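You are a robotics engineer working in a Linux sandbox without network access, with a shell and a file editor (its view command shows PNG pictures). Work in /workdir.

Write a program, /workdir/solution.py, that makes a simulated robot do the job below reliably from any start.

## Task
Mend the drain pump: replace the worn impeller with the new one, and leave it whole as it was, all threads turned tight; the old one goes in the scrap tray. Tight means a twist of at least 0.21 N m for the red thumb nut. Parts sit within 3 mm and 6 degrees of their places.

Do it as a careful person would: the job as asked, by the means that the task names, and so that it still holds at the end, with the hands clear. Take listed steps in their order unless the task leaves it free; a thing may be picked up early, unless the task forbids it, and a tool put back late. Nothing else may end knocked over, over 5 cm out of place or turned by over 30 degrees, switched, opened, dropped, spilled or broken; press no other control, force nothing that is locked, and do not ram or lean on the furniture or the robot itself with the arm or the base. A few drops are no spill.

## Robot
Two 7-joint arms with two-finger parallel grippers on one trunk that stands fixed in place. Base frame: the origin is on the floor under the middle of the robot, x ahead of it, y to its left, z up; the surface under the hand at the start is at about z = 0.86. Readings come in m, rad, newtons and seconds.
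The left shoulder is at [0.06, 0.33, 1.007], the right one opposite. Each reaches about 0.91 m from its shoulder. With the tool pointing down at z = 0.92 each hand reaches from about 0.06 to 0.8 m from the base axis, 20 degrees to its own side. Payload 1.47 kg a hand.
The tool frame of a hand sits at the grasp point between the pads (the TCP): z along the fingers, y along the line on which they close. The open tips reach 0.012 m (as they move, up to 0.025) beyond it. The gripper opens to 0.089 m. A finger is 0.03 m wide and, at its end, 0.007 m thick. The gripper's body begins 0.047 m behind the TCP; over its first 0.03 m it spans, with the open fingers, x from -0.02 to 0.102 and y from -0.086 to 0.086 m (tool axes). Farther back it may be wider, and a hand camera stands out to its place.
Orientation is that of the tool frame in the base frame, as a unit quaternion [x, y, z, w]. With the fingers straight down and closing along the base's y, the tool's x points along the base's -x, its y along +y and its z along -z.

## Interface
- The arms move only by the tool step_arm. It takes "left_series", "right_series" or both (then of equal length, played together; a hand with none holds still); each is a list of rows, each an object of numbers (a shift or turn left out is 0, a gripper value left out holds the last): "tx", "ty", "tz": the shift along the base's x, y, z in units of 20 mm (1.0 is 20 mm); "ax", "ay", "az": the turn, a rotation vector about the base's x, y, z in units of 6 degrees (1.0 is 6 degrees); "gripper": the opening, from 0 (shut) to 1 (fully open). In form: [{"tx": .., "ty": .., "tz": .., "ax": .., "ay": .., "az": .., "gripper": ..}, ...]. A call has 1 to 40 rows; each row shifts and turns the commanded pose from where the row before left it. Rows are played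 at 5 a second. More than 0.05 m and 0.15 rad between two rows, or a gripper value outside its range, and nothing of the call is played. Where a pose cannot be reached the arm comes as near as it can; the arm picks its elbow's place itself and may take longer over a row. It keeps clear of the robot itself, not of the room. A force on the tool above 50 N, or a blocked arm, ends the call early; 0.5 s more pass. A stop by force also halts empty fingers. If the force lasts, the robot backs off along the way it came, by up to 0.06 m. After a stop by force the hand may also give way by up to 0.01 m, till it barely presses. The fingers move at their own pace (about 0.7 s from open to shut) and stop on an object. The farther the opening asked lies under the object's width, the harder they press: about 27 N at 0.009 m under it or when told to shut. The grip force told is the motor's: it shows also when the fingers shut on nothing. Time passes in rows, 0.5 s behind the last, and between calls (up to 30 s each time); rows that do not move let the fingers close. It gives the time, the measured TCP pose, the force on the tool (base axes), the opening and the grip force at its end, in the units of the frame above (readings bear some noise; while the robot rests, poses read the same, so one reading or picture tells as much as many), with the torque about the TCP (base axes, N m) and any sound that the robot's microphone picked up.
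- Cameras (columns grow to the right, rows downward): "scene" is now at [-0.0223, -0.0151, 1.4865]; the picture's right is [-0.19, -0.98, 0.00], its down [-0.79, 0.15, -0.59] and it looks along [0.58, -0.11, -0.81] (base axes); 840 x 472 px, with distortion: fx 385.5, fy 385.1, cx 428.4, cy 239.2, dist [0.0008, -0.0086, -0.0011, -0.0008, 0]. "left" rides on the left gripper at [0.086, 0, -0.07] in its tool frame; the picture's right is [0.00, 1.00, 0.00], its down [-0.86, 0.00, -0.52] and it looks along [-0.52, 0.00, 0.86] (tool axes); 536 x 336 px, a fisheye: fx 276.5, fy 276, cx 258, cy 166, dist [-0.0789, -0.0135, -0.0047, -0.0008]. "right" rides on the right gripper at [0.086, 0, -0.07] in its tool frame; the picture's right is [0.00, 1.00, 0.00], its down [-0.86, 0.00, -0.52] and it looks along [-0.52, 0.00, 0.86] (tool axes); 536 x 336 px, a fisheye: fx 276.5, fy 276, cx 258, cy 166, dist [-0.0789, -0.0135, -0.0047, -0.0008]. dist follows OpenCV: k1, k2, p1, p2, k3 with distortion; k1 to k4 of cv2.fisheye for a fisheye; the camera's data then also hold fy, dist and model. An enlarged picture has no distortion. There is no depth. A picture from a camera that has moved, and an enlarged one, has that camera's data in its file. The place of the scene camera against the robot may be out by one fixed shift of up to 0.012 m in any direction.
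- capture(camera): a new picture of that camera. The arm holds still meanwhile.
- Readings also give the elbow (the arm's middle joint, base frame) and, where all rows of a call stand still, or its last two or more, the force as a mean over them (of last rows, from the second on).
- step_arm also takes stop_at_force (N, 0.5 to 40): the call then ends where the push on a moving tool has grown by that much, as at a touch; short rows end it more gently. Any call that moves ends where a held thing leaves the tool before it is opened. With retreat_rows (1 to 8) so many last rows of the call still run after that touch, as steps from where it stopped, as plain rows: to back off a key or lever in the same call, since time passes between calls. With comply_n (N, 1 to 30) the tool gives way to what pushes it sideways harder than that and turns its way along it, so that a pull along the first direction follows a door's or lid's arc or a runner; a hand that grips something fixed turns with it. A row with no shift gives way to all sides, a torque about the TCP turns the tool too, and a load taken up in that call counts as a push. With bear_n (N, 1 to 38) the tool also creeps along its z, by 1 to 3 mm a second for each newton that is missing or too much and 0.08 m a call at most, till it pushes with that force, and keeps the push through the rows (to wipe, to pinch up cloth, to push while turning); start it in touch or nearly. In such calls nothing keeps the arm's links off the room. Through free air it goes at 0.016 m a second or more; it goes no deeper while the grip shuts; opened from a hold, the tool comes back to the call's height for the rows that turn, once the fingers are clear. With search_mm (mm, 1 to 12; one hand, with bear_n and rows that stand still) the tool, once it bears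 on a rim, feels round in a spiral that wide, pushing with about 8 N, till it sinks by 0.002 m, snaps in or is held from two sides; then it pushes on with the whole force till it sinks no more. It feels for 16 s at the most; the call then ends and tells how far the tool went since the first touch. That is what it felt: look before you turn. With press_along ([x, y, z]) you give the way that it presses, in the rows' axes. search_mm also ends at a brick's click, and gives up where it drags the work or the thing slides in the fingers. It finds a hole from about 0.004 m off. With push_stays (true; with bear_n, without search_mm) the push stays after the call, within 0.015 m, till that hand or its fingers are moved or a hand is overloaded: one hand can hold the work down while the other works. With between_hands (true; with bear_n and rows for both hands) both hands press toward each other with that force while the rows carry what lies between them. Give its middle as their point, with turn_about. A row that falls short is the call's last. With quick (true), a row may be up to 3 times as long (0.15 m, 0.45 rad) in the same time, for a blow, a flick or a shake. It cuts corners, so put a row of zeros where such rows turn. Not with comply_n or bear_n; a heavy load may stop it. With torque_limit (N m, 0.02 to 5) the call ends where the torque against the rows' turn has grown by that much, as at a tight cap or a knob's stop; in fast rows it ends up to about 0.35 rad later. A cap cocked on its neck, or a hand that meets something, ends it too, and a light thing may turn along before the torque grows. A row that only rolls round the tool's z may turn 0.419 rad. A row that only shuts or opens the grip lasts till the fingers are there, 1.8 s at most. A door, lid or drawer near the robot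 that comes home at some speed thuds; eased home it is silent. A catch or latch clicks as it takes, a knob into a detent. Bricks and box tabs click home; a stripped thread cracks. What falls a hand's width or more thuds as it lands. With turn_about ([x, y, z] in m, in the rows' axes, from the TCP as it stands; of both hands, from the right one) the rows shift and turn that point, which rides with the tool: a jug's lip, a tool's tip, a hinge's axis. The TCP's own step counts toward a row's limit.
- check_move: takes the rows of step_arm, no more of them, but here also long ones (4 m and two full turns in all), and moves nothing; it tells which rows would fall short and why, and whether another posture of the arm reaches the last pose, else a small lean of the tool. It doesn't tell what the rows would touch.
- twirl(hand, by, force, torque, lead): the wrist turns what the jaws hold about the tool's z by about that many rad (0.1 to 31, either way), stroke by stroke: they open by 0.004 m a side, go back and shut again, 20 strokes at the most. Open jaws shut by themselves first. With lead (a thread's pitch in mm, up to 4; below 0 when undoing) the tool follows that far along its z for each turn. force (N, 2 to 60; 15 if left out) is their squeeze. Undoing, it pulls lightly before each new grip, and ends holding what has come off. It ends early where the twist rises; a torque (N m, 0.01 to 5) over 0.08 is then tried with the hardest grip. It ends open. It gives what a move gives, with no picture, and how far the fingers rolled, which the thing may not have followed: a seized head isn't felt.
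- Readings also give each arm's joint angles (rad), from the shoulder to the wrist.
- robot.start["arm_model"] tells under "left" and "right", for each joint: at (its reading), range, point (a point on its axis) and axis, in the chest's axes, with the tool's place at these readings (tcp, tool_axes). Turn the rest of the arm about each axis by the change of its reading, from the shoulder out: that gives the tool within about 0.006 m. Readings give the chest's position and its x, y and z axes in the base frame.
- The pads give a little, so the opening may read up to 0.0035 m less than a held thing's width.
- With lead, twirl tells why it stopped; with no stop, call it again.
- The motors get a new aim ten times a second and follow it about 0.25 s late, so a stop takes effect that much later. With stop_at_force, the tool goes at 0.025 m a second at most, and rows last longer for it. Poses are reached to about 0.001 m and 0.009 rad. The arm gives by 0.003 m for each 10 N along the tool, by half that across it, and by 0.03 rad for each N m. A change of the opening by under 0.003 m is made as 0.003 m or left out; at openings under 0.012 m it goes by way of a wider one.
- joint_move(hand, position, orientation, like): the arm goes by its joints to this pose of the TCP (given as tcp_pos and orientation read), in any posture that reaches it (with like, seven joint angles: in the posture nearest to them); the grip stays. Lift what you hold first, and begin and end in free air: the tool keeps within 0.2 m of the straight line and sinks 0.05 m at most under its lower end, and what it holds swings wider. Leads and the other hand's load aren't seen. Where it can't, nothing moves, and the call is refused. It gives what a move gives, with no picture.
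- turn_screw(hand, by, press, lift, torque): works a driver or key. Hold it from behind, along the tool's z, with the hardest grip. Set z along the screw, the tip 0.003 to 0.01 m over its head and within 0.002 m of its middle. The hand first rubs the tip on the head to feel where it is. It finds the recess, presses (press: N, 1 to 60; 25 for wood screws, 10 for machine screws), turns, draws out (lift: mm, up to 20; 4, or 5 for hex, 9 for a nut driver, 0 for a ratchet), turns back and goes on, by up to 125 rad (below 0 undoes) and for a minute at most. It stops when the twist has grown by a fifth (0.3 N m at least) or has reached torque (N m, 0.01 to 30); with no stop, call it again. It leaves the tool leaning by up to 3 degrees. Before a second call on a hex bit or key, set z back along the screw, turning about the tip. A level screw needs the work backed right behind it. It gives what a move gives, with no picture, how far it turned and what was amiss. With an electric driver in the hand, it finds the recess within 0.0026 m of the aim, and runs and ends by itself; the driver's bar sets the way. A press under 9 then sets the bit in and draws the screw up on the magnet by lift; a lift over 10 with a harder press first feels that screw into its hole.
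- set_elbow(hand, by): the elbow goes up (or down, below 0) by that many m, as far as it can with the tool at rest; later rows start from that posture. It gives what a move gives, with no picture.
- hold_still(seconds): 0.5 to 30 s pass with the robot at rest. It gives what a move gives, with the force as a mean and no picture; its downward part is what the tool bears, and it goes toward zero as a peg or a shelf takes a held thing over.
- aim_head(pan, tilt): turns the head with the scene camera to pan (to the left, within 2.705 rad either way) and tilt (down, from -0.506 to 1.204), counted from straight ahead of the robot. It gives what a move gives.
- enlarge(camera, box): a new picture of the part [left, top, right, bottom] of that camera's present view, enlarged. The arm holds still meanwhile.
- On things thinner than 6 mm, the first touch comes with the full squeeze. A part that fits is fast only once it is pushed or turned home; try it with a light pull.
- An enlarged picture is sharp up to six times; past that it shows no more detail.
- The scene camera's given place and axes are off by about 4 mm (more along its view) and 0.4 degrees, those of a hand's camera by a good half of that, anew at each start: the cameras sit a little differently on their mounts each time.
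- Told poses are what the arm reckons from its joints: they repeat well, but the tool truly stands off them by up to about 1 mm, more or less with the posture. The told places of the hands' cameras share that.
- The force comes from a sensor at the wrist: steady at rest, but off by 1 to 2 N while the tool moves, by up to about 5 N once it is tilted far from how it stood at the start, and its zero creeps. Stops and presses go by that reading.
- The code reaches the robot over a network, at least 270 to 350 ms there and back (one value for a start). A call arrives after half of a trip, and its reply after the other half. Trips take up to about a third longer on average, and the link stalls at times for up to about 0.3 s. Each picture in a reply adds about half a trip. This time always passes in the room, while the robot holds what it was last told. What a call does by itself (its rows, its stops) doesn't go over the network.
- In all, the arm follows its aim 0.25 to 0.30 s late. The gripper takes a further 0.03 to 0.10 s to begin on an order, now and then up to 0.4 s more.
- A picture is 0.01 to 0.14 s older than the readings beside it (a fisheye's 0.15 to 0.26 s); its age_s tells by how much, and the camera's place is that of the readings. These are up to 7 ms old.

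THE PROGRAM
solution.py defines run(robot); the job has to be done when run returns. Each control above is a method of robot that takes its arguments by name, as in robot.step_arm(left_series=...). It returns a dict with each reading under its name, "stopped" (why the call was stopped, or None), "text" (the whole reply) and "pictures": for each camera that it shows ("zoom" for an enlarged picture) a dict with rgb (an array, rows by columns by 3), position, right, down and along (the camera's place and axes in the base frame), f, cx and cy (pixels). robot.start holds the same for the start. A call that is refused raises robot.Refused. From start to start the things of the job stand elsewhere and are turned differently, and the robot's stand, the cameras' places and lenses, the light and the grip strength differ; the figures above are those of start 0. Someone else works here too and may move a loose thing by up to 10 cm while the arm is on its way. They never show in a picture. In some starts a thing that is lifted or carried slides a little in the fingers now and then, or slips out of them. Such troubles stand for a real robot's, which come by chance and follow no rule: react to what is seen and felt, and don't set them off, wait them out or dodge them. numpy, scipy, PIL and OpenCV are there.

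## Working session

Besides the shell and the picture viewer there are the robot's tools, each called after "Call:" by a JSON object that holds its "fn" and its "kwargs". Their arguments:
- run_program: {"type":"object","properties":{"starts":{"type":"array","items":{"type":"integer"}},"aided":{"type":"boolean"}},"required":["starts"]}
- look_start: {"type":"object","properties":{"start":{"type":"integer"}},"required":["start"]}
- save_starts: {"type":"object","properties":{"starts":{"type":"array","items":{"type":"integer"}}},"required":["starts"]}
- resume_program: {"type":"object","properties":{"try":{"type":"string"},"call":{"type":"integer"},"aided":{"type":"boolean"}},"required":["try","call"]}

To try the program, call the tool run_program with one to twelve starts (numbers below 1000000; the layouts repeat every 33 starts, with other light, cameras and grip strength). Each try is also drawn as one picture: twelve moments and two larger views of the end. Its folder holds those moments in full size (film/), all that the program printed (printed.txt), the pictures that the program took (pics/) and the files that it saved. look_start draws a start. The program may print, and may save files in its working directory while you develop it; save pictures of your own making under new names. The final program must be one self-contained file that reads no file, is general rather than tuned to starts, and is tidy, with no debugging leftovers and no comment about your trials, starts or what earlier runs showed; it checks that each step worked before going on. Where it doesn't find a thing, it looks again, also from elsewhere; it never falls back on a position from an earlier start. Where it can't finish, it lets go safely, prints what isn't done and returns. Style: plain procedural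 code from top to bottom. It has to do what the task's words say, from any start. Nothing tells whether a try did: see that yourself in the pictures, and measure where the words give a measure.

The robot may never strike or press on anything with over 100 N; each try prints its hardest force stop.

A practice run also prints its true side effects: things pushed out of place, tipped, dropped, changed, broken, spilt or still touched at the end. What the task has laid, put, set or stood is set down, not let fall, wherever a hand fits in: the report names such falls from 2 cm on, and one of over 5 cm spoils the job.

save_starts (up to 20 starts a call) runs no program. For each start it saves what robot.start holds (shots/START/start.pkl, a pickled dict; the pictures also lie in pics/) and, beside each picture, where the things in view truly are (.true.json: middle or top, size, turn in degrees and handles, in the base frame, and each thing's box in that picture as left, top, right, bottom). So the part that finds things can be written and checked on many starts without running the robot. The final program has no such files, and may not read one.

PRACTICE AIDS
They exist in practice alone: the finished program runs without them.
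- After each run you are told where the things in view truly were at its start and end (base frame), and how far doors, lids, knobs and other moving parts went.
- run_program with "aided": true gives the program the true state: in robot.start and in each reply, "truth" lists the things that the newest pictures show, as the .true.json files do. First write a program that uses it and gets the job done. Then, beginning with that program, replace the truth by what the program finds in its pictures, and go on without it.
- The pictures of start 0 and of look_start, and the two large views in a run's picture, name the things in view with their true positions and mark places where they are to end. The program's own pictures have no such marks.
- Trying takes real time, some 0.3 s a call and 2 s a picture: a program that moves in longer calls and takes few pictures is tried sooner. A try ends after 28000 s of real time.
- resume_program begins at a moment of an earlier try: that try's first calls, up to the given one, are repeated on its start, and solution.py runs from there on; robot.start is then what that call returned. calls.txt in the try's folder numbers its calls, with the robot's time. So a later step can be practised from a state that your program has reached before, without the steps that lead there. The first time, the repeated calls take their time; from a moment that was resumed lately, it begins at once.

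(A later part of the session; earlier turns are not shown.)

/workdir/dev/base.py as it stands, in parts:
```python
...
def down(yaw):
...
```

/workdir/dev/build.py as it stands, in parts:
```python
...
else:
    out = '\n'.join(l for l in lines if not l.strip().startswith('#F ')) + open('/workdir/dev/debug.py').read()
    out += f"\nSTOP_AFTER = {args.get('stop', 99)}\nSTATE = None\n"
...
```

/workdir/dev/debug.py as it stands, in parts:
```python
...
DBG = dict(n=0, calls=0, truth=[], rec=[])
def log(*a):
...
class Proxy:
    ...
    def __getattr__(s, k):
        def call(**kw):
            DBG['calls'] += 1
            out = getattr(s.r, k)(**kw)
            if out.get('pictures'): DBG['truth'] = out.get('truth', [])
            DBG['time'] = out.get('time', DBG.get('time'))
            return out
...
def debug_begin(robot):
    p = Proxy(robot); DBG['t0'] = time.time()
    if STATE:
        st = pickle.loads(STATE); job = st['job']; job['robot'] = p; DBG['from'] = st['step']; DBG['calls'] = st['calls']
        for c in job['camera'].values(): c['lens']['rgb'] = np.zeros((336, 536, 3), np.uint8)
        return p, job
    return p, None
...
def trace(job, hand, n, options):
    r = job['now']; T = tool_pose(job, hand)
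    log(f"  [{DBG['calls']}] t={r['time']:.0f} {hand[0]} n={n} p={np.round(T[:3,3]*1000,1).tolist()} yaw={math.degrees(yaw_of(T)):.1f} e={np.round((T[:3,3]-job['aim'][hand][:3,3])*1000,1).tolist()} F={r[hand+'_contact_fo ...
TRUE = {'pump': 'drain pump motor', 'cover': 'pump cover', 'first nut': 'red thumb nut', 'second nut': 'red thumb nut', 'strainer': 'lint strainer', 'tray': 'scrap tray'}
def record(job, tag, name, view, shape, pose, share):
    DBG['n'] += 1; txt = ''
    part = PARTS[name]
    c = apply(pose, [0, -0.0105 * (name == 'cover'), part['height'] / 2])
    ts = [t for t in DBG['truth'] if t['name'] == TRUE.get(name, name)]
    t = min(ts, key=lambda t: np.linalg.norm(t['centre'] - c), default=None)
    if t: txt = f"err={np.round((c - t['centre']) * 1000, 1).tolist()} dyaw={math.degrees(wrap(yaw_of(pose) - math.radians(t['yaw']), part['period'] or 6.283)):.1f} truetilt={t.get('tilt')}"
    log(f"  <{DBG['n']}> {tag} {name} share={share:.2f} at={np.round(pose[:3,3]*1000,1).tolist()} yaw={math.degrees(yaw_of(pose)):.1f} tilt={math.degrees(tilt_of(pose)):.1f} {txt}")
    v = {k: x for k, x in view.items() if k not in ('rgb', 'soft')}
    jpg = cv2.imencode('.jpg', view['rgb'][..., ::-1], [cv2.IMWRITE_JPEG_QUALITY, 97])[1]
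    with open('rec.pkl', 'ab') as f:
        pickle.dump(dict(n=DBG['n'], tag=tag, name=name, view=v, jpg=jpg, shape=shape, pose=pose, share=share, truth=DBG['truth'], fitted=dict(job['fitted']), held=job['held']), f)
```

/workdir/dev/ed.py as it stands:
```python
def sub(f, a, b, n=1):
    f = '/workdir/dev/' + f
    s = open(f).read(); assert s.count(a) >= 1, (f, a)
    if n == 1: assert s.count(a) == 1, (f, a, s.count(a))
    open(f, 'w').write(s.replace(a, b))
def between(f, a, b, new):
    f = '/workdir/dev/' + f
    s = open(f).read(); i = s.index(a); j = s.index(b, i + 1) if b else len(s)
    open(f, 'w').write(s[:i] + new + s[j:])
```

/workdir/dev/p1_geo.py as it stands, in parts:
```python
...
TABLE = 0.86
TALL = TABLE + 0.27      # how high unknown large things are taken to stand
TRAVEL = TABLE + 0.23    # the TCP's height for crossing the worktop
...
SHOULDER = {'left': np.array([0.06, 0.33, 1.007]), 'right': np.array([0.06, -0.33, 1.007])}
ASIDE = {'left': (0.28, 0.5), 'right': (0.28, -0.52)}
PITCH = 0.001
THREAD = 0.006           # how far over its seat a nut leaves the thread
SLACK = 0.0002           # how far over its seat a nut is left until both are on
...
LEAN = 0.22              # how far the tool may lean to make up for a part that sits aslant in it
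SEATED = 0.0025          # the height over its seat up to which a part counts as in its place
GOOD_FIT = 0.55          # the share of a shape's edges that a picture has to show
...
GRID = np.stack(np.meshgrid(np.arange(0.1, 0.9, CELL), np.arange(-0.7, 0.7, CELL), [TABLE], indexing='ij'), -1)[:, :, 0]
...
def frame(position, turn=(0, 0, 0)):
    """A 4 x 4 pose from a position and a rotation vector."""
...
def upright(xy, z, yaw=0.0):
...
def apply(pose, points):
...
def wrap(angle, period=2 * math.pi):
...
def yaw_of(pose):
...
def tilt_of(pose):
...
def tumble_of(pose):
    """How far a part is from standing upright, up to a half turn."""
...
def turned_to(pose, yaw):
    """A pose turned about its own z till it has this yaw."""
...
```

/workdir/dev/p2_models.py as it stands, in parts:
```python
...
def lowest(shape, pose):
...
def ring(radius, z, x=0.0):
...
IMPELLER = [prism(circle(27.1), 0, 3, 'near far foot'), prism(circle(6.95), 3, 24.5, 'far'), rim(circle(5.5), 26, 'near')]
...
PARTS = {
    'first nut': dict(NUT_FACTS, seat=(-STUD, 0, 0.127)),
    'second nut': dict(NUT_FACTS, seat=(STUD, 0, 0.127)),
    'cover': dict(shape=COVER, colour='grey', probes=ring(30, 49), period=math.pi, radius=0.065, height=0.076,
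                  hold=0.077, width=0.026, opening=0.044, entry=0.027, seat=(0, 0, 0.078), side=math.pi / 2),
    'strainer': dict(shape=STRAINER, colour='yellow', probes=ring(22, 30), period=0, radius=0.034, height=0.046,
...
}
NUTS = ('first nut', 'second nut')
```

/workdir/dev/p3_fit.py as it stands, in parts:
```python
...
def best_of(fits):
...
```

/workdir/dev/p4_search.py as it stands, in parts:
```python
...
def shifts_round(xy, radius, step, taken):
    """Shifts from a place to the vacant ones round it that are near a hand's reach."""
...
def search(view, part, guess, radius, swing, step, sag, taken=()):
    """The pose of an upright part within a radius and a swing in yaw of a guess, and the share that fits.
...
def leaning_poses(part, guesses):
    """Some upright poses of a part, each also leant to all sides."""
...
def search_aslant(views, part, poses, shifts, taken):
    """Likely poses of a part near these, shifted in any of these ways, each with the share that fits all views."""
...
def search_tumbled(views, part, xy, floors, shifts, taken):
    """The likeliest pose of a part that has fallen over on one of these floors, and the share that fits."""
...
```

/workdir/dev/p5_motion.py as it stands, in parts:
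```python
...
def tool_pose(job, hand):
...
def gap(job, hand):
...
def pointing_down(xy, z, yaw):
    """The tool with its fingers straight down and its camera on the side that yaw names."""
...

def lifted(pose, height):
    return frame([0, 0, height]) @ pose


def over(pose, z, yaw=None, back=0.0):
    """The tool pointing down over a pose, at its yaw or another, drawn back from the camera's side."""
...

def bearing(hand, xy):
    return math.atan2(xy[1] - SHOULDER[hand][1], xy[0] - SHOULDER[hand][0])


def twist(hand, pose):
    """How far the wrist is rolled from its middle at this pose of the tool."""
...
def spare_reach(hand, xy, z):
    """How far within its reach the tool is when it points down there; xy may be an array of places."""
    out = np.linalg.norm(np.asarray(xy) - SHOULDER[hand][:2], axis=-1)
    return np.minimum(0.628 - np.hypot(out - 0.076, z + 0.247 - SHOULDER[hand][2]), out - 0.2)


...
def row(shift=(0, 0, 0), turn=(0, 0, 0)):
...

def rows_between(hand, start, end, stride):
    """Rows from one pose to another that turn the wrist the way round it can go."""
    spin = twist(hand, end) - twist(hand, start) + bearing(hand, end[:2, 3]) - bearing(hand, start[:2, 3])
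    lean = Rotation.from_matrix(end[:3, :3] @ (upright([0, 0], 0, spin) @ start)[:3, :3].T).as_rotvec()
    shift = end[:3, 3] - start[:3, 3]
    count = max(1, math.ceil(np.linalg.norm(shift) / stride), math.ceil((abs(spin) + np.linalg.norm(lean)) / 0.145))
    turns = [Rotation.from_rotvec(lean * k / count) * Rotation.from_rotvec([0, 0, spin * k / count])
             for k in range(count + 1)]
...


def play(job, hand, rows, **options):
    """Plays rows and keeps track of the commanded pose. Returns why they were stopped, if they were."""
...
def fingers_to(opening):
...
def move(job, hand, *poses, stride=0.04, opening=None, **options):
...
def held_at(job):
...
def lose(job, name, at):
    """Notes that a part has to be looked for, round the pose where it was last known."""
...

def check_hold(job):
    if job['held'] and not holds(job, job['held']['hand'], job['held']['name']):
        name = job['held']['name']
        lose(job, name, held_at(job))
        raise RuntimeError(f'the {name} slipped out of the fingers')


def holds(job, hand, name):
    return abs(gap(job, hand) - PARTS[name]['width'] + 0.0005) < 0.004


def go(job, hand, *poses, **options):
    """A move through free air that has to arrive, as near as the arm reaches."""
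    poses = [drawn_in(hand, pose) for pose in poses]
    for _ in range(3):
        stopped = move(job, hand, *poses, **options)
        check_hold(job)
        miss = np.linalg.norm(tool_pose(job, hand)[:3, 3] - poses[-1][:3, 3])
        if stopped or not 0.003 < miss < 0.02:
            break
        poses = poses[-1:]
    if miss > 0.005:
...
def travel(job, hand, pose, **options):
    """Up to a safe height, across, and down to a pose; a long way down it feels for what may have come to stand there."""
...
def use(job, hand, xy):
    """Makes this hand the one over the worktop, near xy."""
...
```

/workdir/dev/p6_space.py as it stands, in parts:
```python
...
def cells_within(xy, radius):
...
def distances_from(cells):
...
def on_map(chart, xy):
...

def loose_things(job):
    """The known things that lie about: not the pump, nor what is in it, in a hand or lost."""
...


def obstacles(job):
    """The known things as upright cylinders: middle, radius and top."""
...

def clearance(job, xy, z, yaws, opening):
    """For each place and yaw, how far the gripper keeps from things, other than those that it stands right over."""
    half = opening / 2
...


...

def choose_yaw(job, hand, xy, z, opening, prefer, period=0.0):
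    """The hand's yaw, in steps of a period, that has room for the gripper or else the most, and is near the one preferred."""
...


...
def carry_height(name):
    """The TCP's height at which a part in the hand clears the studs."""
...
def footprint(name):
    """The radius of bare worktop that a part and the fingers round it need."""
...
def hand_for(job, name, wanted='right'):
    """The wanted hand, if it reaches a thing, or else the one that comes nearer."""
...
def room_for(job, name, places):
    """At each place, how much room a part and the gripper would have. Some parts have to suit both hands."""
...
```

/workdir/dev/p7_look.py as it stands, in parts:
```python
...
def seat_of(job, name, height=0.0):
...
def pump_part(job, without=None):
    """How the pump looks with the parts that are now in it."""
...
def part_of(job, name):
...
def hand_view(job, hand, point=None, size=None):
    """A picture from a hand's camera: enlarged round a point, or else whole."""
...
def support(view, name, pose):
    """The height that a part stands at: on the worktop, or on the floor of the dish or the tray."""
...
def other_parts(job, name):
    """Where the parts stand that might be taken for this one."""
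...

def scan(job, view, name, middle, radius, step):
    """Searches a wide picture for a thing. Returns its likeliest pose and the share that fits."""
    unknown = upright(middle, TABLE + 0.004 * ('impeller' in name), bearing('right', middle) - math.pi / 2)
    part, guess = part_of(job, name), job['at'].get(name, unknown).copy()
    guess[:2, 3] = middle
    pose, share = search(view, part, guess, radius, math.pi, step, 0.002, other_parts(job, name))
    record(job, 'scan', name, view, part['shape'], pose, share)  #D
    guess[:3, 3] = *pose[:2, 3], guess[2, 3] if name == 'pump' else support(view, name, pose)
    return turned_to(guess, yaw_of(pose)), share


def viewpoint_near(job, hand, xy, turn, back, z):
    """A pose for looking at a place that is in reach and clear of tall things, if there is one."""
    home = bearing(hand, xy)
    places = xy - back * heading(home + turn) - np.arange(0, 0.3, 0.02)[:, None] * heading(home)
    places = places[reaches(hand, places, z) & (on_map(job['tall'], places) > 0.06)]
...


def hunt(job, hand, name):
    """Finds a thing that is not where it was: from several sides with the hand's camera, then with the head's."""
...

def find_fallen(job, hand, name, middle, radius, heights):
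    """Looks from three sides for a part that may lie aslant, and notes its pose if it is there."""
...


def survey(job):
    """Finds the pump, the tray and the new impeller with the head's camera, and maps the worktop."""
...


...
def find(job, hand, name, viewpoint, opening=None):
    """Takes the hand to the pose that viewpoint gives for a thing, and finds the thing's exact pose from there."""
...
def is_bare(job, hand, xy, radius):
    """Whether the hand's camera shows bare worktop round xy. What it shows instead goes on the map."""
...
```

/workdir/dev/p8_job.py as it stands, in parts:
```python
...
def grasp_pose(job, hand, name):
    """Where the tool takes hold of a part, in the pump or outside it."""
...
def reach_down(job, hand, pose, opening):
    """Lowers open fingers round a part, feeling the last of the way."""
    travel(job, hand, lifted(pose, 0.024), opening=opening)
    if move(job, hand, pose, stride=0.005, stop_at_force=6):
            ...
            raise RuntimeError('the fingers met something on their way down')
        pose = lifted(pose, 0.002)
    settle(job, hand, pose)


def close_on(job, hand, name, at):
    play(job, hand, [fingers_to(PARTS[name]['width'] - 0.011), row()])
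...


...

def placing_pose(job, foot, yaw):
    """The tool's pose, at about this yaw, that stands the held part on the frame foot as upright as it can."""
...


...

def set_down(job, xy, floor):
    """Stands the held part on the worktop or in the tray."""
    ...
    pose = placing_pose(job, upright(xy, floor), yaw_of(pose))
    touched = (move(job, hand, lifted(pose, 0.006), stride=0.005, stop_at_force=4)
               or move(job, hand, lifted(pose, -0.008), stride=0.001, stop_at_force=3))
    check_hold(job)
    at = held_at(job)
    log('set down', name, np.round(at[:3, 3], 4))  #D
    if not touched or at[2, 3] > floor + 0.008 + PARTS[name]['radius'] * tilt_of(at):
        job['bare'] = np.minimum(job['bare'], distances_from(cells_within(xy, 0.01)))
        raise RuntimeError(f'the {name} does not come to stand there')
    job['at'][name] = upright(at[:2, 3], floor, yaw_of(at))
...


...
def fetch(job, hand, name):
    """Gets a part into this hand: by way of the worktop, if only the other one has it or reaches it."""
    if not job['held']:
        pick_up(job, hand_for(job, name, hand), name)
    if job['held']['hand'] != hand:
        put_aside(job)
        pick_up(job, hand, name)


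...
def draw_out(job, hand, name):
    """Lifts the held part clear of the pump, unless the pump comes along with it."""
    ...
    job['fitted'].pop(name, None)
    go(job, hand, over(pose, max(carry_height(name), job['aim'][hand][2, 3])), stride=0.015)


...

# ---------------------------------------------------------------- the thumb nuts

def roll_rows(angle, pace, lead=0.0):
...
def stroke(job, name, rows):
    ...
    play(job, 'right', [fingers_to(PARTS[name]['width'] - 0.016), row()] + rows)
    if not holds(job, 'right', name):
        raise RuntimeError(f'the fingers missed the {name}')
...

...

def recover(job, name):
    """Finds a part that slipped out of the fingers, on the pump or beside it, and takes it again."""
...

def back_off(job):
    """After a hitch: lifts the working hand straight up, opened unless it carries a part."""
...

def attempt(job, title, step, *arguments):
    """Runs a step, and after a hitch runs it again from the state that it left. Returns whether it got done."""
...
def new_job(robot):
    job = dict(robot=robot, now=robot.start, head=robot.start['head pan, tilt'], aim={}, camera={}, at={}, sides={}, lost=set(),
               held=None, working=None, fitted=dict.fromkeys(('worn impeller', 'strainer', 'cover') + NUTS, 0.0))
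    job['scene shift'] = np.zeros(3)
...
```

View /workdir/tmp/a.png

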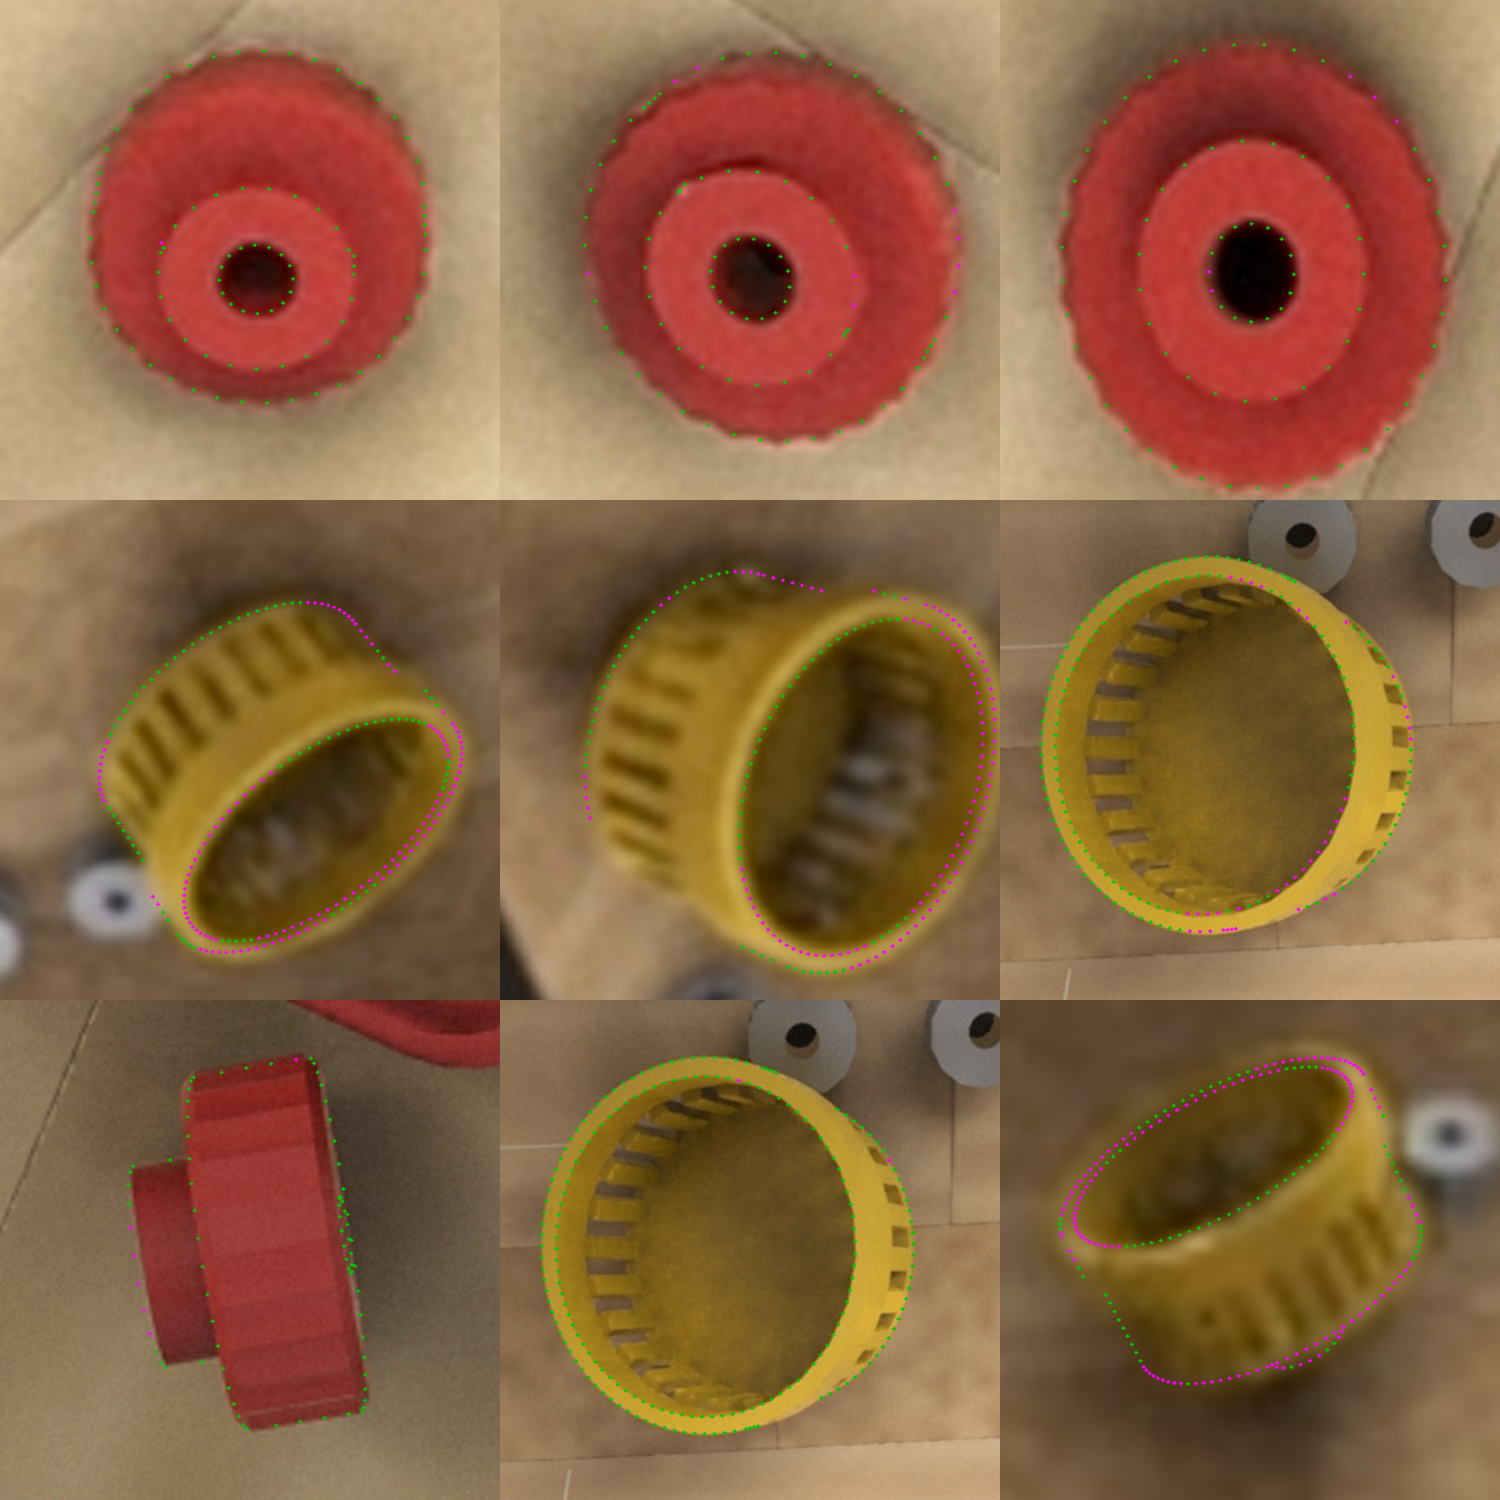

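```bash
cd /workdir/dev && python - <<'EOF'
from ed import *
sub('p1_geo.py', "SEATED = 0.0025 ", """TUMBLED = 0.55           # how far a part has to lean to count as fallen over
SLANTS = np.radians([-30, -15, 0, 18, 35, 52])  # the tool's slants for awkward parts; above 0 its camera's side is up
SEATED = 0.0025 """)

# ---- motion
sub('p5_motion.py', '''def lifted(pose, height):''', '''def slanted(yaw, slant):
    """The tool at the origin, with its camera on the side that yaw names and raised by the slant."""
    return pointing_down([0, 0], 0, yaw) @ frame([0, 0, 0], [0, slant, 0])


def lifted(pose, height):''')
between('p5_motion.py', 'def check_hold', 'def go(', '''def check_hold(job):
    if job['held'] and not holds(job, job['held']['hand'], job['held']['part']):
        name = job['held']['name']
        lose(job, name, held_at(job))
        raise RuntimeError(f'the {name} slipped out of the fingers')


def holds(job, hand, part):
    return abs(gap(job, hand) - part['width'] + 0.0005) < 0.004


def can_get_to(job, hand, pose):
    """Whether the arm can come down to a pose from above it."""
    way = [job['aim'][hand], over(pose, TRAVEL), lifted(pose, TRAVEL - 0.04 - pose[2, 3]), pose]
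    rows = [r for start, end in zip(way, way[1:]) for r in rows_between(hand, start, end, 0.06, 0.3)]
    reply = job['robot'].check_move(**{hand + '_series': rows})
    log('check', {k: v for k, v in reply.items() if k not in ('truth', 'pictures')})  #D
    return 'short' not in reply['text']


''')
sub('p5_motion.py', "def rows_between(hand, start, end, stride):", "def rows_between(hand, start, end, stride, pace=0.145):")
sub('p5_motion.py', "np.linalg.norm(lean)) / 0.145))", "np.linalg.norm(lean)) / pace))")

# ---- space
between('p6_space.py', 'def clearance', 'def choose_yaw', '''def room_at(job, points, height, xy):
    """How far some points, at their heights, keep from things, other than those that stand at xy."""
    room = np.where(height < TALL, on_map(job['tall'], points) - 0.01, 1.0)
    room = np.where(height < TABLE + 0.055, np.minimum(room, on_map(job['clutter'], points) + 0.004), room)
    for middle, radius, top in obstacles(job):
        apart = np.maximum(np.linalg.norm(points - middle, axis=-1) - radius, 2 * (height - top))
        room = np.where(np.linalg.norm(xy - middle, axis=-1) > radius, np.minimum(room, apart), room)
    return room


def gripper_points(opening):
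    """Points on the outside of the fingers and the camera, in the tool's frame."""
    half = opening / 2
    return np.array([(x, side * y, z) for side in (-1, 1) for x, y, z in (
        (-0.016, half + 0.01, 0.025), (0.016, half + 0.01, 0.025), (0, half + 0.01, 0.025),
        (-0.016, half + 0.036, -0.012), (0.016, half + 0.036, -0.012), (0, half + 0.036, -0.012),
        (-0.02, half + 0.052, -0.04), (0.02, half + 0.052, -0.04), (0, half + 0.052, -0.04), (-0.04, 0.02, -0.045),
        (0.06, 0.025, -0.045), (0.08, 0.025, -0.045), (0.104, 0.022, -0.045))])


def clearance(job, xy, z, yaws, opening):
    """For each place and yaw, how far the gripper keeps from things when it points down there."""
    points = np.array([apply(pointing_down([0, 0], z, yaw), gripper_points(opening)) for yaw in yaws])
    xy = np.asarray(xy)[..., None, None, :]
    return room_at(job, xy + points[..., :2], points[..., 2], xy).min(-1)


def arm_room(job, hand, xy, z):
    """For each place of the tool, how far the wrist and the forearm, which rises toward the shoulder, keep from things."""
    back = SHOULDER[hand][:2] - xy
    back /= np.linalg.norm(back, axis=-1, keepdims=True)
    return np.min([room_at(job, xy + along * back, z + 0.19 + 0.3 * max(0, along - 0.09), SHOULDER[hand][:2]) - 0.05 - 0.1 * along
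                   for along in np.arange(0, 0.3, 0.03)], 0)


def slant_room(job, hand, xy, pose, opening):
    """How much room and reach the arm has with its tool in any pose, which is given from the place or places xy."""
    body = np.array([point for z in (-100, -150, -200) for point in ring(48, z)]) / 1000
    points, wrist = apply(pose, np.vstack([gripper_points(opening), body])), apply(pose, [0, 0, -WRIST]) - [0, 0, WRIST]
    out = xy - SHOULDER[hand][:2]
    roll = wrap(yaw_of(pose) - np.arctan2(out[..., 1], out[..., 0]))
    return np.min([room_at(job, xy[..., None, :] + points[:, :2], points[:, 2], xy[..., None, :]).min(-1),
                   arm_room(job, hand, xy + wrist[:2], wrist[2]), spare_reach(hand, xy + wrist[:2], wrist[2]), 2.3 - abs(roll)], 0)


''')
sub('p5_motion.py', "z + 0.247 - SHOULDER", "z + WRIST - SHOULDER")
sub('p1_geo.py', "PITCH = 0.001\n", "WRIST = 0.247            # how far the wrist lies behind the TCP\nPITCH = 0.001            # the studs' thread\n")

# ---- look
between('p7_look.py', 'def scan', 'def viewpoint_near', '''def scan(job, view, name, middle, radius, step):
    """Searches a wide picture for a thing. Returns its likeliest place, as an upright pose, and the share that fits."""
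    unknown = upright(middle, TABLE + 0.004 * ('impeller' in name), bearing('right', middle) - math.pi / 2)
    part, guess, taken = part_of(job, name), job['at'].get(name, unknown).copy(), other_parts(job, name)
    guess[:2, 3] = middle
    fits = [search(view, part, guess, radius, math.pi, step, 0.002, taken)]
    if name in job['lost']:
        fits.append(search_tumbled([view], part, middle, [TABLE], shifts_round(middle, radius, step, taken), taken))
    pose, share = best_of(fits)
    record(job, 'scan', name, view, as_it_lies(part, pose)['shape'], pose, share)  #D
    guess[:3, 3] = *pose[:2, 3], guess[2, 3] if name == 'pump' else support(view, name, pose)
    return turned_to(guess, yaw_of(pose)), share


''')
between('p7_look.py', 'def find_fallen', 'def survey', '''def find_fallen(job, hand, name, middle, radius, floors):
    """Looks from three sides, widely and then closely, for a part that may lie anyhow. Notes its pose if it is there."""
    part, taken, yaw = PARTS[name], other_parts(job, name), yaw_of(job['at'][name])
    if 'impeller' in name:
        part = dict(part, shape=IMPELLER, period=0)
    use(job, hand, middle)
    for back in (0.02, -0.04):
        views = []
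        for turn in (-1.6, 0, 1.6) if back > 0 else (1.6, 0, -1.6):
            pose = viewpoint_near(job, hand, middle, turn, back, TRAVEL + 0.015)
            if pose is not None:
                travel(job, hand, pose, opening=0.07)
                point = np.append(middle, np.mean(floors) + part['height'] / 2)
                views.append(hand_view(job, hand, point, 2 * (radius + part['radius']) + 0.01))
                views[-1]['blockers'].append((pump_part(job)['shape'], job['at']['pump']))
        guesses = [upright(middle, z, yaw + turn) for z in floors for turn in (np.linspace(-0.3, 0.3, 7) if part['period'] else [0])]
        shifts = shifts_round(middle, radius, 0.003, taken)
        standing = best_of(search_aslant(views, part, leaning_poses(part, guesses), shifts, taken))
        lying = search_tumbled(views, part, middle, floors, shifts, taken)
        pose, share = lying if lying[1] > standing[1] + 0.06 else standing
        for view in views: record(job, 'fallen', name, view, as_it_lies(part, pose)['shape'], pose, share)  #D
        log('DROP fits', round(standing[1], 2), round(lying[1], 2), round(math.degrees(tumble_of(pose))))  #D
        if share < GOOD_FIT:
            return False
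        middle, radius, yaw = apply(pose, [0, 0, part['height'] / 2])[:2], 0.02, yaw_of(pose)
    job['at'][name] = pose
    return True


def track_down(job, name):
    """Finds a lost part, on the pump or anywhere on the worktop."""
    middle, pump = job['at'][name][:2, 3], job['at']['pump'][:2, 3]
    on_pump = seat_of(job, name)[2, 3] + np.arange(0.003, PARTS[name]['entry'] + 0.012, 0.008)
    if np.linalg.norm(middle - pump) < 0.13 and find_fallen(job, 'right', name, pump, 0.07 if name in NUTS else 0.03, on_pump):
        return
    if not find_fallen(job, hand_for(job, name), name, middle, 0.1, [TABLE + 0.002]):
        hunt(job, hand_for(job, name), name)
        if not find_fallen(job, hand_for(job, name), name, job['at'][name][:2, 3], 0.05, [TABLE + 0.002]):
            raise RuntimeError(f'the {name} is not where it seems to be')


''')
sub('p2_models.py', "NUTS = ('first nut', 'second nut')", '''NUTS = ('first nut', 'second nut')


def as_it_lies(part, pose):
    """A part's facts in this pose."""
    tumbled = part.get('tumbled')
    return dict(part, **tumbled) if tumbled and math.degrees(tumble_of(pose)) > 0.75 * tumbled['rests'][0] else part''')

# ---- job
sub('p8_job.py', '''    """Lowers open fingers round a part, feeling the last of the way."""
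''', '''    """Lowers open fingers round a part, feeling the last of the way. The pose counts as blocked until they are there."""
    job['blocked'].append(pose)
''')
sub('p8_job.py', '''        pose = lifted(pose, 0.002)
''', '''        pose = lifted(pose, 0.002)
    job['blocked'].pop()
''')
between('p8_job.py', 'def close_on', 'def placing_pose', '''def close_on(job, hand, name, at, part=None):
    part = part or PARTS[name]
    play(job, hand, [fingers_to(part['width'] - 0.011), row()])
    if not holds(job, hand, part):
        raise RuntimeError(f'the fingers missed the {name}')
    job['held'] = dict(hand=hand, name=name, part=part, grip=np.linalg.inv(tool_pose(job, hand)) @ at)
    job['at'][name] = at
    job['sides'][name] = yaw_of(tool_pose(job, hand)) - yaw_of(at)


def release(job, hand, name):
    part = job['held']['part'] if job['held'] else PARTS[name]
    play(job, hand, [fingers_to(part['opening']), row()])
    job['held'] = None
    go(job, hand, lifted(job['aim'][hand], 0.03), stride=0.015)


def is_awkward(job, hand, name):
    """Whether a part has fallen over, or stands where the hand cannot come straight down on it."""
    at = job['at'][name]
    hemmed_in = arm_room(job, hand, at[:2, 3], at[2, 3] + PARTS[name]['hold']) < -0.015
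    log('arm room', name, round(float(arm_room(job, hand, at[:2, 3], at[2, 3] + PARTS[name]['hold'])), 3))  #D
    return tumble_of(at) > TUMBLED or hemmed_in or len(blocked_near(job, at)) > 1


def blocked_near(job, at):
    return [pose for pose in job['blocked'] if np.linalg.norm((pose - at)[:2, 3]) < 0.04]


def pick_up(job, hand, name):
    """Takes a part from the worktop, the dish or the tray."""
    opening = PARTS[name]['opening']
    find(job, hand, name, lambda: over(grasp_pose(job, hand, name), TRAVEL), opening)
    if is_awkward(job, hand, name):
        lose(job, name, job['at'][name])
        return recover(job, name)
    find(job, hand, name, lambda: lifted(grasp_pose(job, hand, name), 0.045), opening)
    reach_down(job, hand, grasp_pose(job, hand, name), opening)
    close_on(job, hand, name, job['at'][name])
    go(job, hand, lifted(job['aim'][hand], 0.02), stride=0.01)


''')
sub('p8_job.py', "if not holds(job, 'right', name):", "if not holds(job, 'right', PARTS[name]):")
between('p8_job.py', 'def recover', 'def back_off', '')
sub('p8_job.py', '''# ---------------------------------------------------------------- the thumb nuts
''', '''# ---------------------------------------------------------------- lost and awkward parts

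def slant_grasp(part, at, yaw, slant):
    """The tool's pose that takes a part with the lower corners of its pads."""
    if 'waist' in part:
        point = apply(at, [0, 0, part['waist']])
        free = point[2] - lowest(part['shape'], at) - part.get('skirt', 0.002)
    else:
        point, free = apply(at, [0, 0, part['hold'] - 0.018]), 0.007
    tips, depth = 0.025 - 0.013 * (part['width'] / 0.089) ** 3, max(0.005, part['width'] / 6)
    excess = 0.015 * abs(math.sin(slant)) + depth * math.cos(slant) - free
    aside = np.clip(excess / math.sin(slant), -0.009, 0.009) if slant and excess > 0 else 0.0
    point[2] += max(0.0, excess - aside * math.sin(slant))
    return frame(point) @ slanted(yaw, slant) @ frame([aside, 0, depth - tips])


def righting_slant(grip):
    """The tool's slant at which a part that is held like this is most nearly upright."""
    return min(SLANTS, key=lambda slant: tumble_of(slanted(0, slant) @ grip) + 0.1 * abs(slant))


def ways_to_take(name, at):
    """The yaws at which the fingers hold a part as it lies, each with the part's facts for that grip."""
    part, top = as_it_lies(PARTS[name], at), math.atan2(at[1, 2], at[0, 2])
    if tilt_of(at) < 0.1:
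        return [(yaw, part) for yaw in np.radians(np.arange(0, 360, 15))]
    ways = [(top, part), (top + math.pi, part)]
    if name in NUTS and tilt_of(at) > 1.4:  # by its faces, and high enough to clear a rim that it has rolled against
        ways += [(top + turn, dict(part, width=0.016, opening=0.03, waist=0.008, skirt=0.0135)) for turn in (-math.pi / 2, math.pi / 2)]
    return ways


def first_in_reach(job, hand, options):
    """Of some options, each a merit, a pose of the tool and anything else, the best that the arm can get to."""
    for merit, pose, rest in sorted(options, key=lambda option: -option[0])[:12]:
        log('option', round(merit, 4), np.round(pose[:3, 3], 3), 'twist', round(math.degrees(twist(hand, pose))), 'slant', round(math.degrees(math.asin(pose[2, 0]))))  #D
        if merit > -0.06 and can_get_to(job, hand, pose):
            return pose, rest
    raise RuntimeError(f'there is no room for the {hand} hand')


def take_aslant(job, hand, name):
    """Takes an awkward part from a side that has room, if it can in such a way that it may be laid down more upright."""
    at, options = job['at'][name], []
    for yaw, part in ways_to_take(name, at):
        for slant in SLANTS:
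            pose = slant_grasp(part, at, yaw, slant)
            grip, points = np.linalg.inv(pose) @ at, apply(pose, gripper_points(part['opening']))
            room = slant_room(job, hand, at[:2, 3], upright(-at[:2, 3], 0) @ pose, part['opening'])
            rims = on_map(job['bare'], points[points[:, 2] < TABLE + 0.012, :2]).min(initial=0.006)
            tumble = max(0.15, tumble_of(slanted(0, righting_slant(grip)) @ grip))
            blocked = sum(np.linalg.norm((pose - other)[:3, :3]) < 0.6 for other in blocked_near(job, at))
            merit = min(room, 0.004) + 0.01 * min(room, 0.03) + rims - 0.003 * tumble - 0.0002 * slant ** 2 - 0.02 * blocked
            options.append((merit, pose, part))
    use(job, hand, at[:2, 3])
    pose, part = first_in_reach(job, hand, options)
    travel(job, hand, over(pose, max(TRAVEL, pose[2, 3] + 0.04)))
    reach_down(job, hand, pose, part['opening'])
    close_on(job, hand, name, at, part)
    draw_out(job, hand, name)


def laying_pose(job):
    """The tool's pose that lays the held part down as upright as it can, with room to take it again, and the place."""
    hand, name, part, grip = (job['held'][key] for key in ('hand', 'name', 'part', 'grip'))
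    places = GRID[::3, ::3, :2].reshape(-1, 2)
    places = places[on_map(job['bare'], places) > 0.02]
    room, options = room_for(job, name, places), []
    for yaw in np.radians(np.arange(0, 360, 15)):
        at = slanted(yaw, righting_slant(grip)) @ grip
        at = upright(-apply(at, [0, 0, part['height'] / 2]), TABLE - lowest(part['shape'], at)) @ at
        pose = at @ np.linalg.inv(grip)
        merit = np.minimum(room, slant_room(job, hand, places, pose, part['opening']))
        if tumble_of(at) > TUMBLED:
            again = slant_grasp(as_it_lies(PARTS[name], at), at, math.atan2(-at[1, 2], -at[0, 2]), SLANTS[-1])
            merit = np.minimum(merit, slant_room(job, 'right', places, again, part['opening']))
        merit = np.minimum(merit, 0.03) - 0.01 * np.linalg.norm(places - job['at']['pump'][:2, 3], axis=1)
        options.append((merit.max(), upright(places[merit.argmax()], 0) @ pose, places[merit.argmax()]))
    return first_in_reach(job, hand, options)


def lay_down(job):
    """Lays an awkward part on a roomy spot of the worktop, where it has to be looked at anew."""
    hand, name = job['held']['hand'], job['held']['name']
    pose, xy = laying_pose(job)
    travel(job, hand, over(pose, carry_height(name)))
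    if not is_bare(job, hand, xy, footprint(name)):
        raise RuntimeError(f'the place for the {name} is not bare')
    travel(job, hand, lifted(pose, 0.025))
    touched = touch_down(job, pose)
    if not touched or tool_pose(job, hand)[2, 3] > pose[2, 3] + 0.012:
        rule_out(job, xy)
        raise RuntimeError(f'the {name} does not come to lie there')
    log('laid', name, np.round(held_at(job)[:3, 3], 4), round(math.degrees(tumble_of(held_at(job)))), round((tool_pose(job, hand)[2, 3] - pose[2, 3]) * 1000, 1))  #D
    job['at'][name] = upright(xy, TABLE, yaw_of(held_at(job)))
    release(job, hand, name)
    go(job, hand, *way_up(job['aim'][hand], TRAVEL))


def recover(job, name):
    """Finds a lost part and takes it again. If it is awkward, it is laid down anew till it no longer is."""
    for _ in range(6):
        if job['held']:
            lay_down(job)
        lose(job, name, job['at'][name])
        track_down(job, name)
        hand = hand_for(job, name)
        if not is_awkward(job, hand, name):
            break
        take_aslant(job, hand, name)
    else:
        raise RuntimeError(f'the {name} does not come to stand upright')
    offset = (np.linalg.inv(seat_of(job, name)) @ job['at'][name])[:3, 3]
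    if name in NUTS and np.linalg.norm(offset[:2]) < 0.004 and abs(offset[2]) < THREAD + 0.004:  # it has dropped onto its thread
        job['fitted'][name] = THREAD
        return job['lost'].discard(name)
    pose = grasp_pose(job, hand, name)
    use(job, hand, pose[:2, 3])
    go(job, hand, over(pose, max(TRAVEL, pose[2, 3] + 0.04)))
    reach_down(job, hand, pose, PARTS[name]['opening'])
    close_on(job, hand, name, job['at'][name])
    job['lost'].discard(name)
    draw_out(job, hand, name)


# ---------------------------------------------------------------- the thumb nuts
''')
sub('p8_job.py', '''    touched = (move(job, hand, lifted(pose, 0.006), stride=0.005, stop_at_force=4)
               or move(job, hand, lifted(pose, -0.008), stride=0.001, stop_at_force=3))
    check_hold(job)
''', '''    touched = touch_down(job, pose)
''')
sub('p8_job.py', '''def set_down(job, xy, floor):''', '''def touch_down(job, pose):
    """Lowers the held part to a pose of the tool and a little beyond. Returns whether it touched."""
    hand = job['held']['hand']
    touched = (move(job, hand, lifted(pose, 0.006), stride=0.005, stop_at_force=4)
               or move(job, hand, lifted(pose, -0.008), stride=0.001, stop_at_force=3))
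    check_hold(job)
    return touched


def set_down(job, xy, floor):''')
sub('p8_job.py', "        job['bare'] = np.minimum(job['bare'], distances_from(cells_within(xy, 0.01)))\n", "        rule_out(job, xy)\n")
sub('p6_space.py', "def loose_things(job):", '''def rule_out(job, xy):
    job['bare'] = np.minimum(job['bare'], distances_from(cells_within(xy, 0.01)))


def loose_things(job):''')
sub('p8_job.py', "    go(job, hand, over(pose, max(carry_height(name), job['aim'][hand][2, 3])), stride=0.015)", "    go(job, hand, *way_up(job['aim'][hand], carry_height(name)), stride=0.015)")
sub('p5_motion.py', "def bearing(hand, xy):", '''def way_up(pose, z):
    """The poses by which the tool rises to at least this height, and only there turns to point down."""
    z = max(z, pose[2, 3])
    return [lifted(pose, z - pose[2, 3]), over(pose, z)]


def bearing(hand, xy):''')
between('p8_job.py', "        if not job['held']:\n            play(job, hand, [fingers_to(0.04)", "def attempt", '''        if not job['held']:
            play(job, hand, [fingers_to(np.clip(gap(job, hand) + 0.006, 0.04, 0.089)), row()])
        move(job, hand, *way_up(job['aim'][hand], TRAVEL), stride=0.015, stop_at_force=12)


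''')
sub('p8_job.py', "sides={}, lost=set(),\n               held=None,", "sides={}, lost=set(),\n               blocked=[], held=None,")
sub('debug.py', "job['robot'] = p;", "job['robot'] = p; job.setdefault('blocked', []);")
sub('debug.py', "tilt={math.degrees(tilt_of(pose)):.1f} {txt}", "tilt={math.degrees(tumble_of(pose)):.1f} {txt}")
EOF
cd /workdir; python dev/build.py state=runs/038_start284/state9.pkl; sed -n 315,330p runs/038_start284/calls.txt | cut -c1-200;  grep -n "step 9" -A 22 runs/038_start284/log.txt | cut -c1-220
```

```text
resume at call 316
1887 lines
315 692.6 s step_arm
316 692.9 s enlarge
317 696.7 s step_arm
318 697.1 s enlarge
319 698.7 s step_arm
320 704.4 s step_arm
321 704.9 s enlarge
322 706.2 s step_arm
323 708.1 s step_arm
324 709.6 s step_arm
325 711.2 s step_arm
326 714.1 s step_arm
327 715.6 s step_arm
328 716.7 s step_arm
329 719.6 s step_arm
330 720.0 s enlarge
363:===== step 9 screw on the first nut calls=316 t=692.6 wall=1084
364-  [317] t=697 r n=9 p=[460.1, -204.2, 1090.1] yaw=17.4 e=[-0.2, -0.5, 0.1] F=[0.1, -0.7, -0.2] T=[0.12, 0.02, 0.0] g=38.4  
365-  <49> glance first nut share=0.99 at=[460.2, -203.8, 860.4] yaw=-68.9 tilt=0.0 err=[0.2, 0.2, 0.4] dyaw=121.1 truetilt=0
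366-  [319] t=699 r n=2 p=[460.4, -203.7, 1049.7] yaw=17.2 e=[0.2, 0.1, -0.3] F=[-0.1, -0.3, -0.3] T=[0.07, -0.01, 0.01] g=38.4  
367-  [320] t=704 r n=24 p=[459.6, -203.4, 932.0] yaw=17.8 e=[-0.6, 0.4, 0.0] F=[0.0, -0.1, -0.2] T=[0.03, 0.0, 0.02] g=38.4 {'stop_at_force': 8} 
368-  <50> glance first nut share=1.00 at=[460.3, -203.7, 860.5] yaw=-68.9 tilt=0.0 err=[0.3, 0.3, 0.5] dyaw=121.1 truetilt=0
369-  [322] t=706 r n=1 p=[460.9, -203.4, 911.3] yaw=17.8 e=[0.6, 0.3, 0.3] F=[0.0, -0.5, -0.3] T=[0.09, -0.01, 0.01] g=38.4  
370-  [323] t=708 r n=5 p=[460.3, -203.2, 887.3] yaw=17.2 e=[-0.0, 0.5, 0.3] F=[0.1, -0.3, -0.4] T=[0.07, 0.0, 0.01] g=38.4 {'stop_at_force': 6} 
371-  [324] t=710 r n=2 p=[460.2, -203.2, 887.5] yaw=17.2 e=[-0.1, 0.2, 0.3] F=[0.0, -0.5, -0.2] T=[0.1, 0.01, 0.01] g=28.1  
372-  [325] t=711 r n=3 p=[459.9, -203.4, 907.4] yaw=17.2 e=[-0.4, -0.0, 0.2] F=[0.0, -0.4, -0.6] T=[0.07, 0.01, 0.01] g=28.1  
373-  [326] t=714 r n=13 p=[414.2, -119.1, 1089.3] yaw=34.6 e=[0.0, 0.0, 0.0] F=[0.3, -0.3, -0.6] T=[0.07, 0.04, 0.01] g=17.3  stopped in row 11 (right hand): the held thing left the tool
374-!!!!! TROUBLE screw on the first nut the first nut slipped out of the fingers ['screw_on:1404', 'lower_into_pump:1285', 'find:1038', 'travel:621', 'go:599', 'check_hold:587']
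375-  [327] t=716 r n=2 p=[414.2, -118.8, 1089.4] yaw=34.6 e=[0.0, 0.3, 0.1] F=[0.0, -0.5, -0.3] T=[0.09, 0.0, 0.01] g=40.3  
376-  [328] t=717 r n=1 p=[414.2, -118.8, 1089.4] yaw=34.6 e=[0.0, 0.3, -0.6] F=[-0.2, -0.3, -0.4] T=[0.06, -0.03, 0.01] g=40.3 {'stop_at_force': 12} 
377-  [329] t=720 r n=10 p=[353.1, -64.1, 1104.5] yaw=-41.1 e=[-0.1, 0.2, -0.5] F=[0.2, -0.3, -0.6] T=[0.06, 0.02, 0.01] g=70.3  
378-  [331] t=723 r n=10 p=[352.7, -90.2, 1105.2] yaw=39.5 e=[-0.1, -0.2, 0.2] F=[0.1, -0.2, -0.4] T=[0.06, 0.02, 0.0] g=70.3  
379-  [333] t=727 r n=10 p=[378.8, -94.7, 1104.9] yaw=119.5 e=[0.7, 0.1, -0.1] F=[0.0, -0.4, -0.4] T=[0.08, 0.0, 0.01] g=70.3  
380-  <51> fallen first nut share=0.33 at=[442.0, -23.0, 1020.2] yaw=-49.8 tilt=25.4 err=[-76.3, -58.4, 153.4] dyaw=6.2 truetilt=90
381-  <52> fallen first nut share=0.33 at=[442.0, -23.0, 1020.2] yaw=-49.8 tilt=25.4 err=[-76.3, -58.4, 153.4] dyaw=6.2 truetilt=90
382-  <53> fallen first nut share=0.33 at=[442.0, -23.0, 1020.2] yaw=-49.8 tilt=25.4 err=[-76.3, -58.4, 153.4] dyaw=6.2 truetilt=90
383-  [335] t=733 r n=21 p=[401.4, -105.3, 1105.0] yaw=-49.4 e=[0.1, -1.0, -0.0] F=[0.0, -0.3, -0.5] T=[0.06, 0.0, 0.01] g=70.3  
384-  [337] t=737 r n=10 p=[397.1, -130.3, 1105.1] yaw=30.7 e=[-0.0, -0.6, 0.1] F=[-0.3, -0.3, -0.2] T=[0.07, -0.04, 0.01] g=70.3  
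385-  [339] t=740 r n=10 p=[422.2, -138.4, 1104.7] yaw=110.9 e=[0.7, -0.2, -0.3] F=[0.1, -0.2, -0.3] T=[0.05, 0.01, 0.0] g=70.3  
```

```bash
cd /workdir; cat > tmp/x4.tpl <<'EOF'

# resume right after a slip (practice only)
_debug_begin = debug_begin
def debug_begin(robot):
    p, job = _debug_begin(robot)
    job['now'] = robot.start
    job['aim']['right'] = tool_pose(job, 'right')
    lose(job, 'NAME', job['aim']['right'])
    back_off(job)
    for pose in (frame([0.4, -0.2, 1.0]) @ slanted(0.3, 0.9), frame([0.75, -0.2, 1.0]) @ slanted(2.5, 0.9)):
        can_get_to(job, 'right', pose)
    return p, job
EOF
sed 's/NAME/first nut/' tmp/x4.tpl > tmp/x4.py; python dev/build.py state=runs/038_start284/state9.pkl stop=8 extra=tmp/x4.py
```

```text
resume at call 316
1899 lines
```

Call:
{"fn": "resume_program", "kwargs": {"try": "038_start284", "call": 326, "aided": true}}

```text
start 284: the program ran to its end; ended at 723 s after 6 calls; force stops 0; side effects: none; picture: runs/039_start284/film.png
truly, at the start (base frame, m): drain pump motor middle [0.367, -0.077, 0.934], turned -132.0 degrees; new impeller middle [0.346, 0.117, 0.877], turned 107.0 degrees; pump cover middle [0.359, -0.07, 0.976], turned -132.0 degrees; red thumb nut middle [0.403, -0.038, 0.995], turned -132.0 degrees; red thumb nut middle [0.332, -0.117, 0.995], turned -132.0 degrees; drain scrap top [0.485, 0.11, 0.864], turned 90.0 degrees; spares dish middle [0.346, 0.117, 0.866], turned 107.0 degrees; scrap tray middle [0.485, 0.11, 0.866], turned 90.0 degrees; silver bangle middle [0.6, 0.14, 0.864], turned 90.0 degrees; folded glasses middle [0.6, 0.28, 0.881], turned -100.0 degrees; button back middle [0.579, 0.029, 0.862], turned 90.0 degrees; button back middle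 [0.568, -0.016, 0.862], turned 90.0 degrees; cloth button shell middle [0.638, 0.048, 0.862], turned 90.0 degrees; cloth button shell middle [0.622, 0.002, 0.862], turned 90.0 degrees; button back middle [0.597, -0.049, 0.862], turned 90.0 degrees; button back middle [0.576, -0.106, 0.862], turned 90.0 degrees
truly, at the end (base frame, m): drain pump motor middle [0.368, -0.077, 0.934], turned -132.0 degrees; new impeller middle [0.368, -0.077, 0.943], turned 50.0 degrees; pump cover middle [0.36, -0.07, 0.976], turned -132.0 degrees; red thumb nut middle [0.518, 0.032, 0.874], turned -56.0 degrees; red thumb nut middle [0.532, -0.188, 0.868], turned 163.0 degrees; worn impeller middle [0.486, 0.109, 0.877], turned 158.0 degrees; drain scrap top [0.485, 0.11, 0.864], turned 90.0 degrees; pump leaflet middle [0.386, -0.581, 0.993], turned -96.0 degrees; ironing press dial middle [0.519, 0.61, 0.893], turned to 0.0 degrees (shut 0.0, open 150.0)
truly, parts that move: ironing press dial turns from 0 (shut) to 150 (open) degrees: 0 at the start, 0 to 0 on the way, 0 at the end; button press ram slides from 0 (shut) to 92 (open) mm: -0 at the start, -0 to -0 on the way, -0 at the end
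```

```bash
cd /workdir; cat runs/039_start284/log.txt | cut -c1-1800
```

```text
  [317] t=716 r n=2 p=[414.4, -118.7, 1089.5] yaw=34.4 e=[0.0, 0.3, 0.1] F=[0.0, -0.5, -0.3] T=[0.09, 0.0, 0.01] g=40.3  
  [318] t=717 r n=2 p=[414.4, -118.7, 1089.5] yaw=34.4 e=[0.0, 0.3, -0.5] F=[0.0, -0.5, -0.2] T=[0.1, -0.01, 0.01] g=40.3 {'stop_at_force': 12} 
check {'stopped': None, 'text': 'every row is in reach', 'every row is in reach': ''}
check {'stopped': None, 'text': 'right hand would fall short: row 6, 7, 8, 9, 10, 11 (row 6: the arm is stretched; short by 0.024 m and 0.122 rad; no clear posture reaches the last pose from here)', 'right hand would fall short': 'row 6, 7, 8, 9, 10, 11 (row 6: the arm is stretched; short by 0.024 m and 0.122 rad; no clear posture reaches the last pose from here)'}
  [321] t=720 r n=6 p=[269.7, -119.1, 1199.9] yaw=45.4 e=[-0.3, -0.3, -0.1] F=[0.5, -0.2, -0.9] T=[0.04, 0.06, 0.01] g=40.3  
  [322] t=723 r n=11 p=[279.1, -521.4, 1250.6] yaw=-40.9 e=[-0.9, -1.4, 0.6] F=[-0.1, -0.2, -0.2] T=[0.05, 0.0, 0.01] g=40.3  
===== end calls=322 t=722.9 wall=18
```

```bash
cd /workdir; sed -i '/for pose in (frame/,+1d' tmp/x4.tpl; cd dev; python - <<'EOF'
from ed import *
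sub('p5_motion.py', """    reply = job['robot'].check_move(**{hand + '_series': rows})
    log('check', {k: v for k, v in reply.items() if k not in ('truth', 'pictures')})  #D
    return 'short' not in reply['text']
""", """    return 'fall short' not in job['robot'].check_move(**{hand + '_series': rows})['text']
""")
sub('debug.py', "            DBG['time'] = out", "            if k == 'check_move' and 'short' in out['text']: log('check', out['text'])\n            DBG['time'] = out")
sub('debug.py', "yaw={math.degrees(yaw_of(T)):.1f} e=", "yaw={math.degrees(yaw_of(T)):.1f}{f' S={math.degrees(math.asin(T[2,0])):.0f}' if tilt_of(T) > .1 else ''} e=")
EOF
cd ..; sed 's/NAME/first nut/' tmp/x4.tpl > tmp/x4.py; python dev/build.py state=runs/038_start284/state9.pkl stop=9 extra=tmp/x4.py
```

```text
resume at call 316
1896 lines
```

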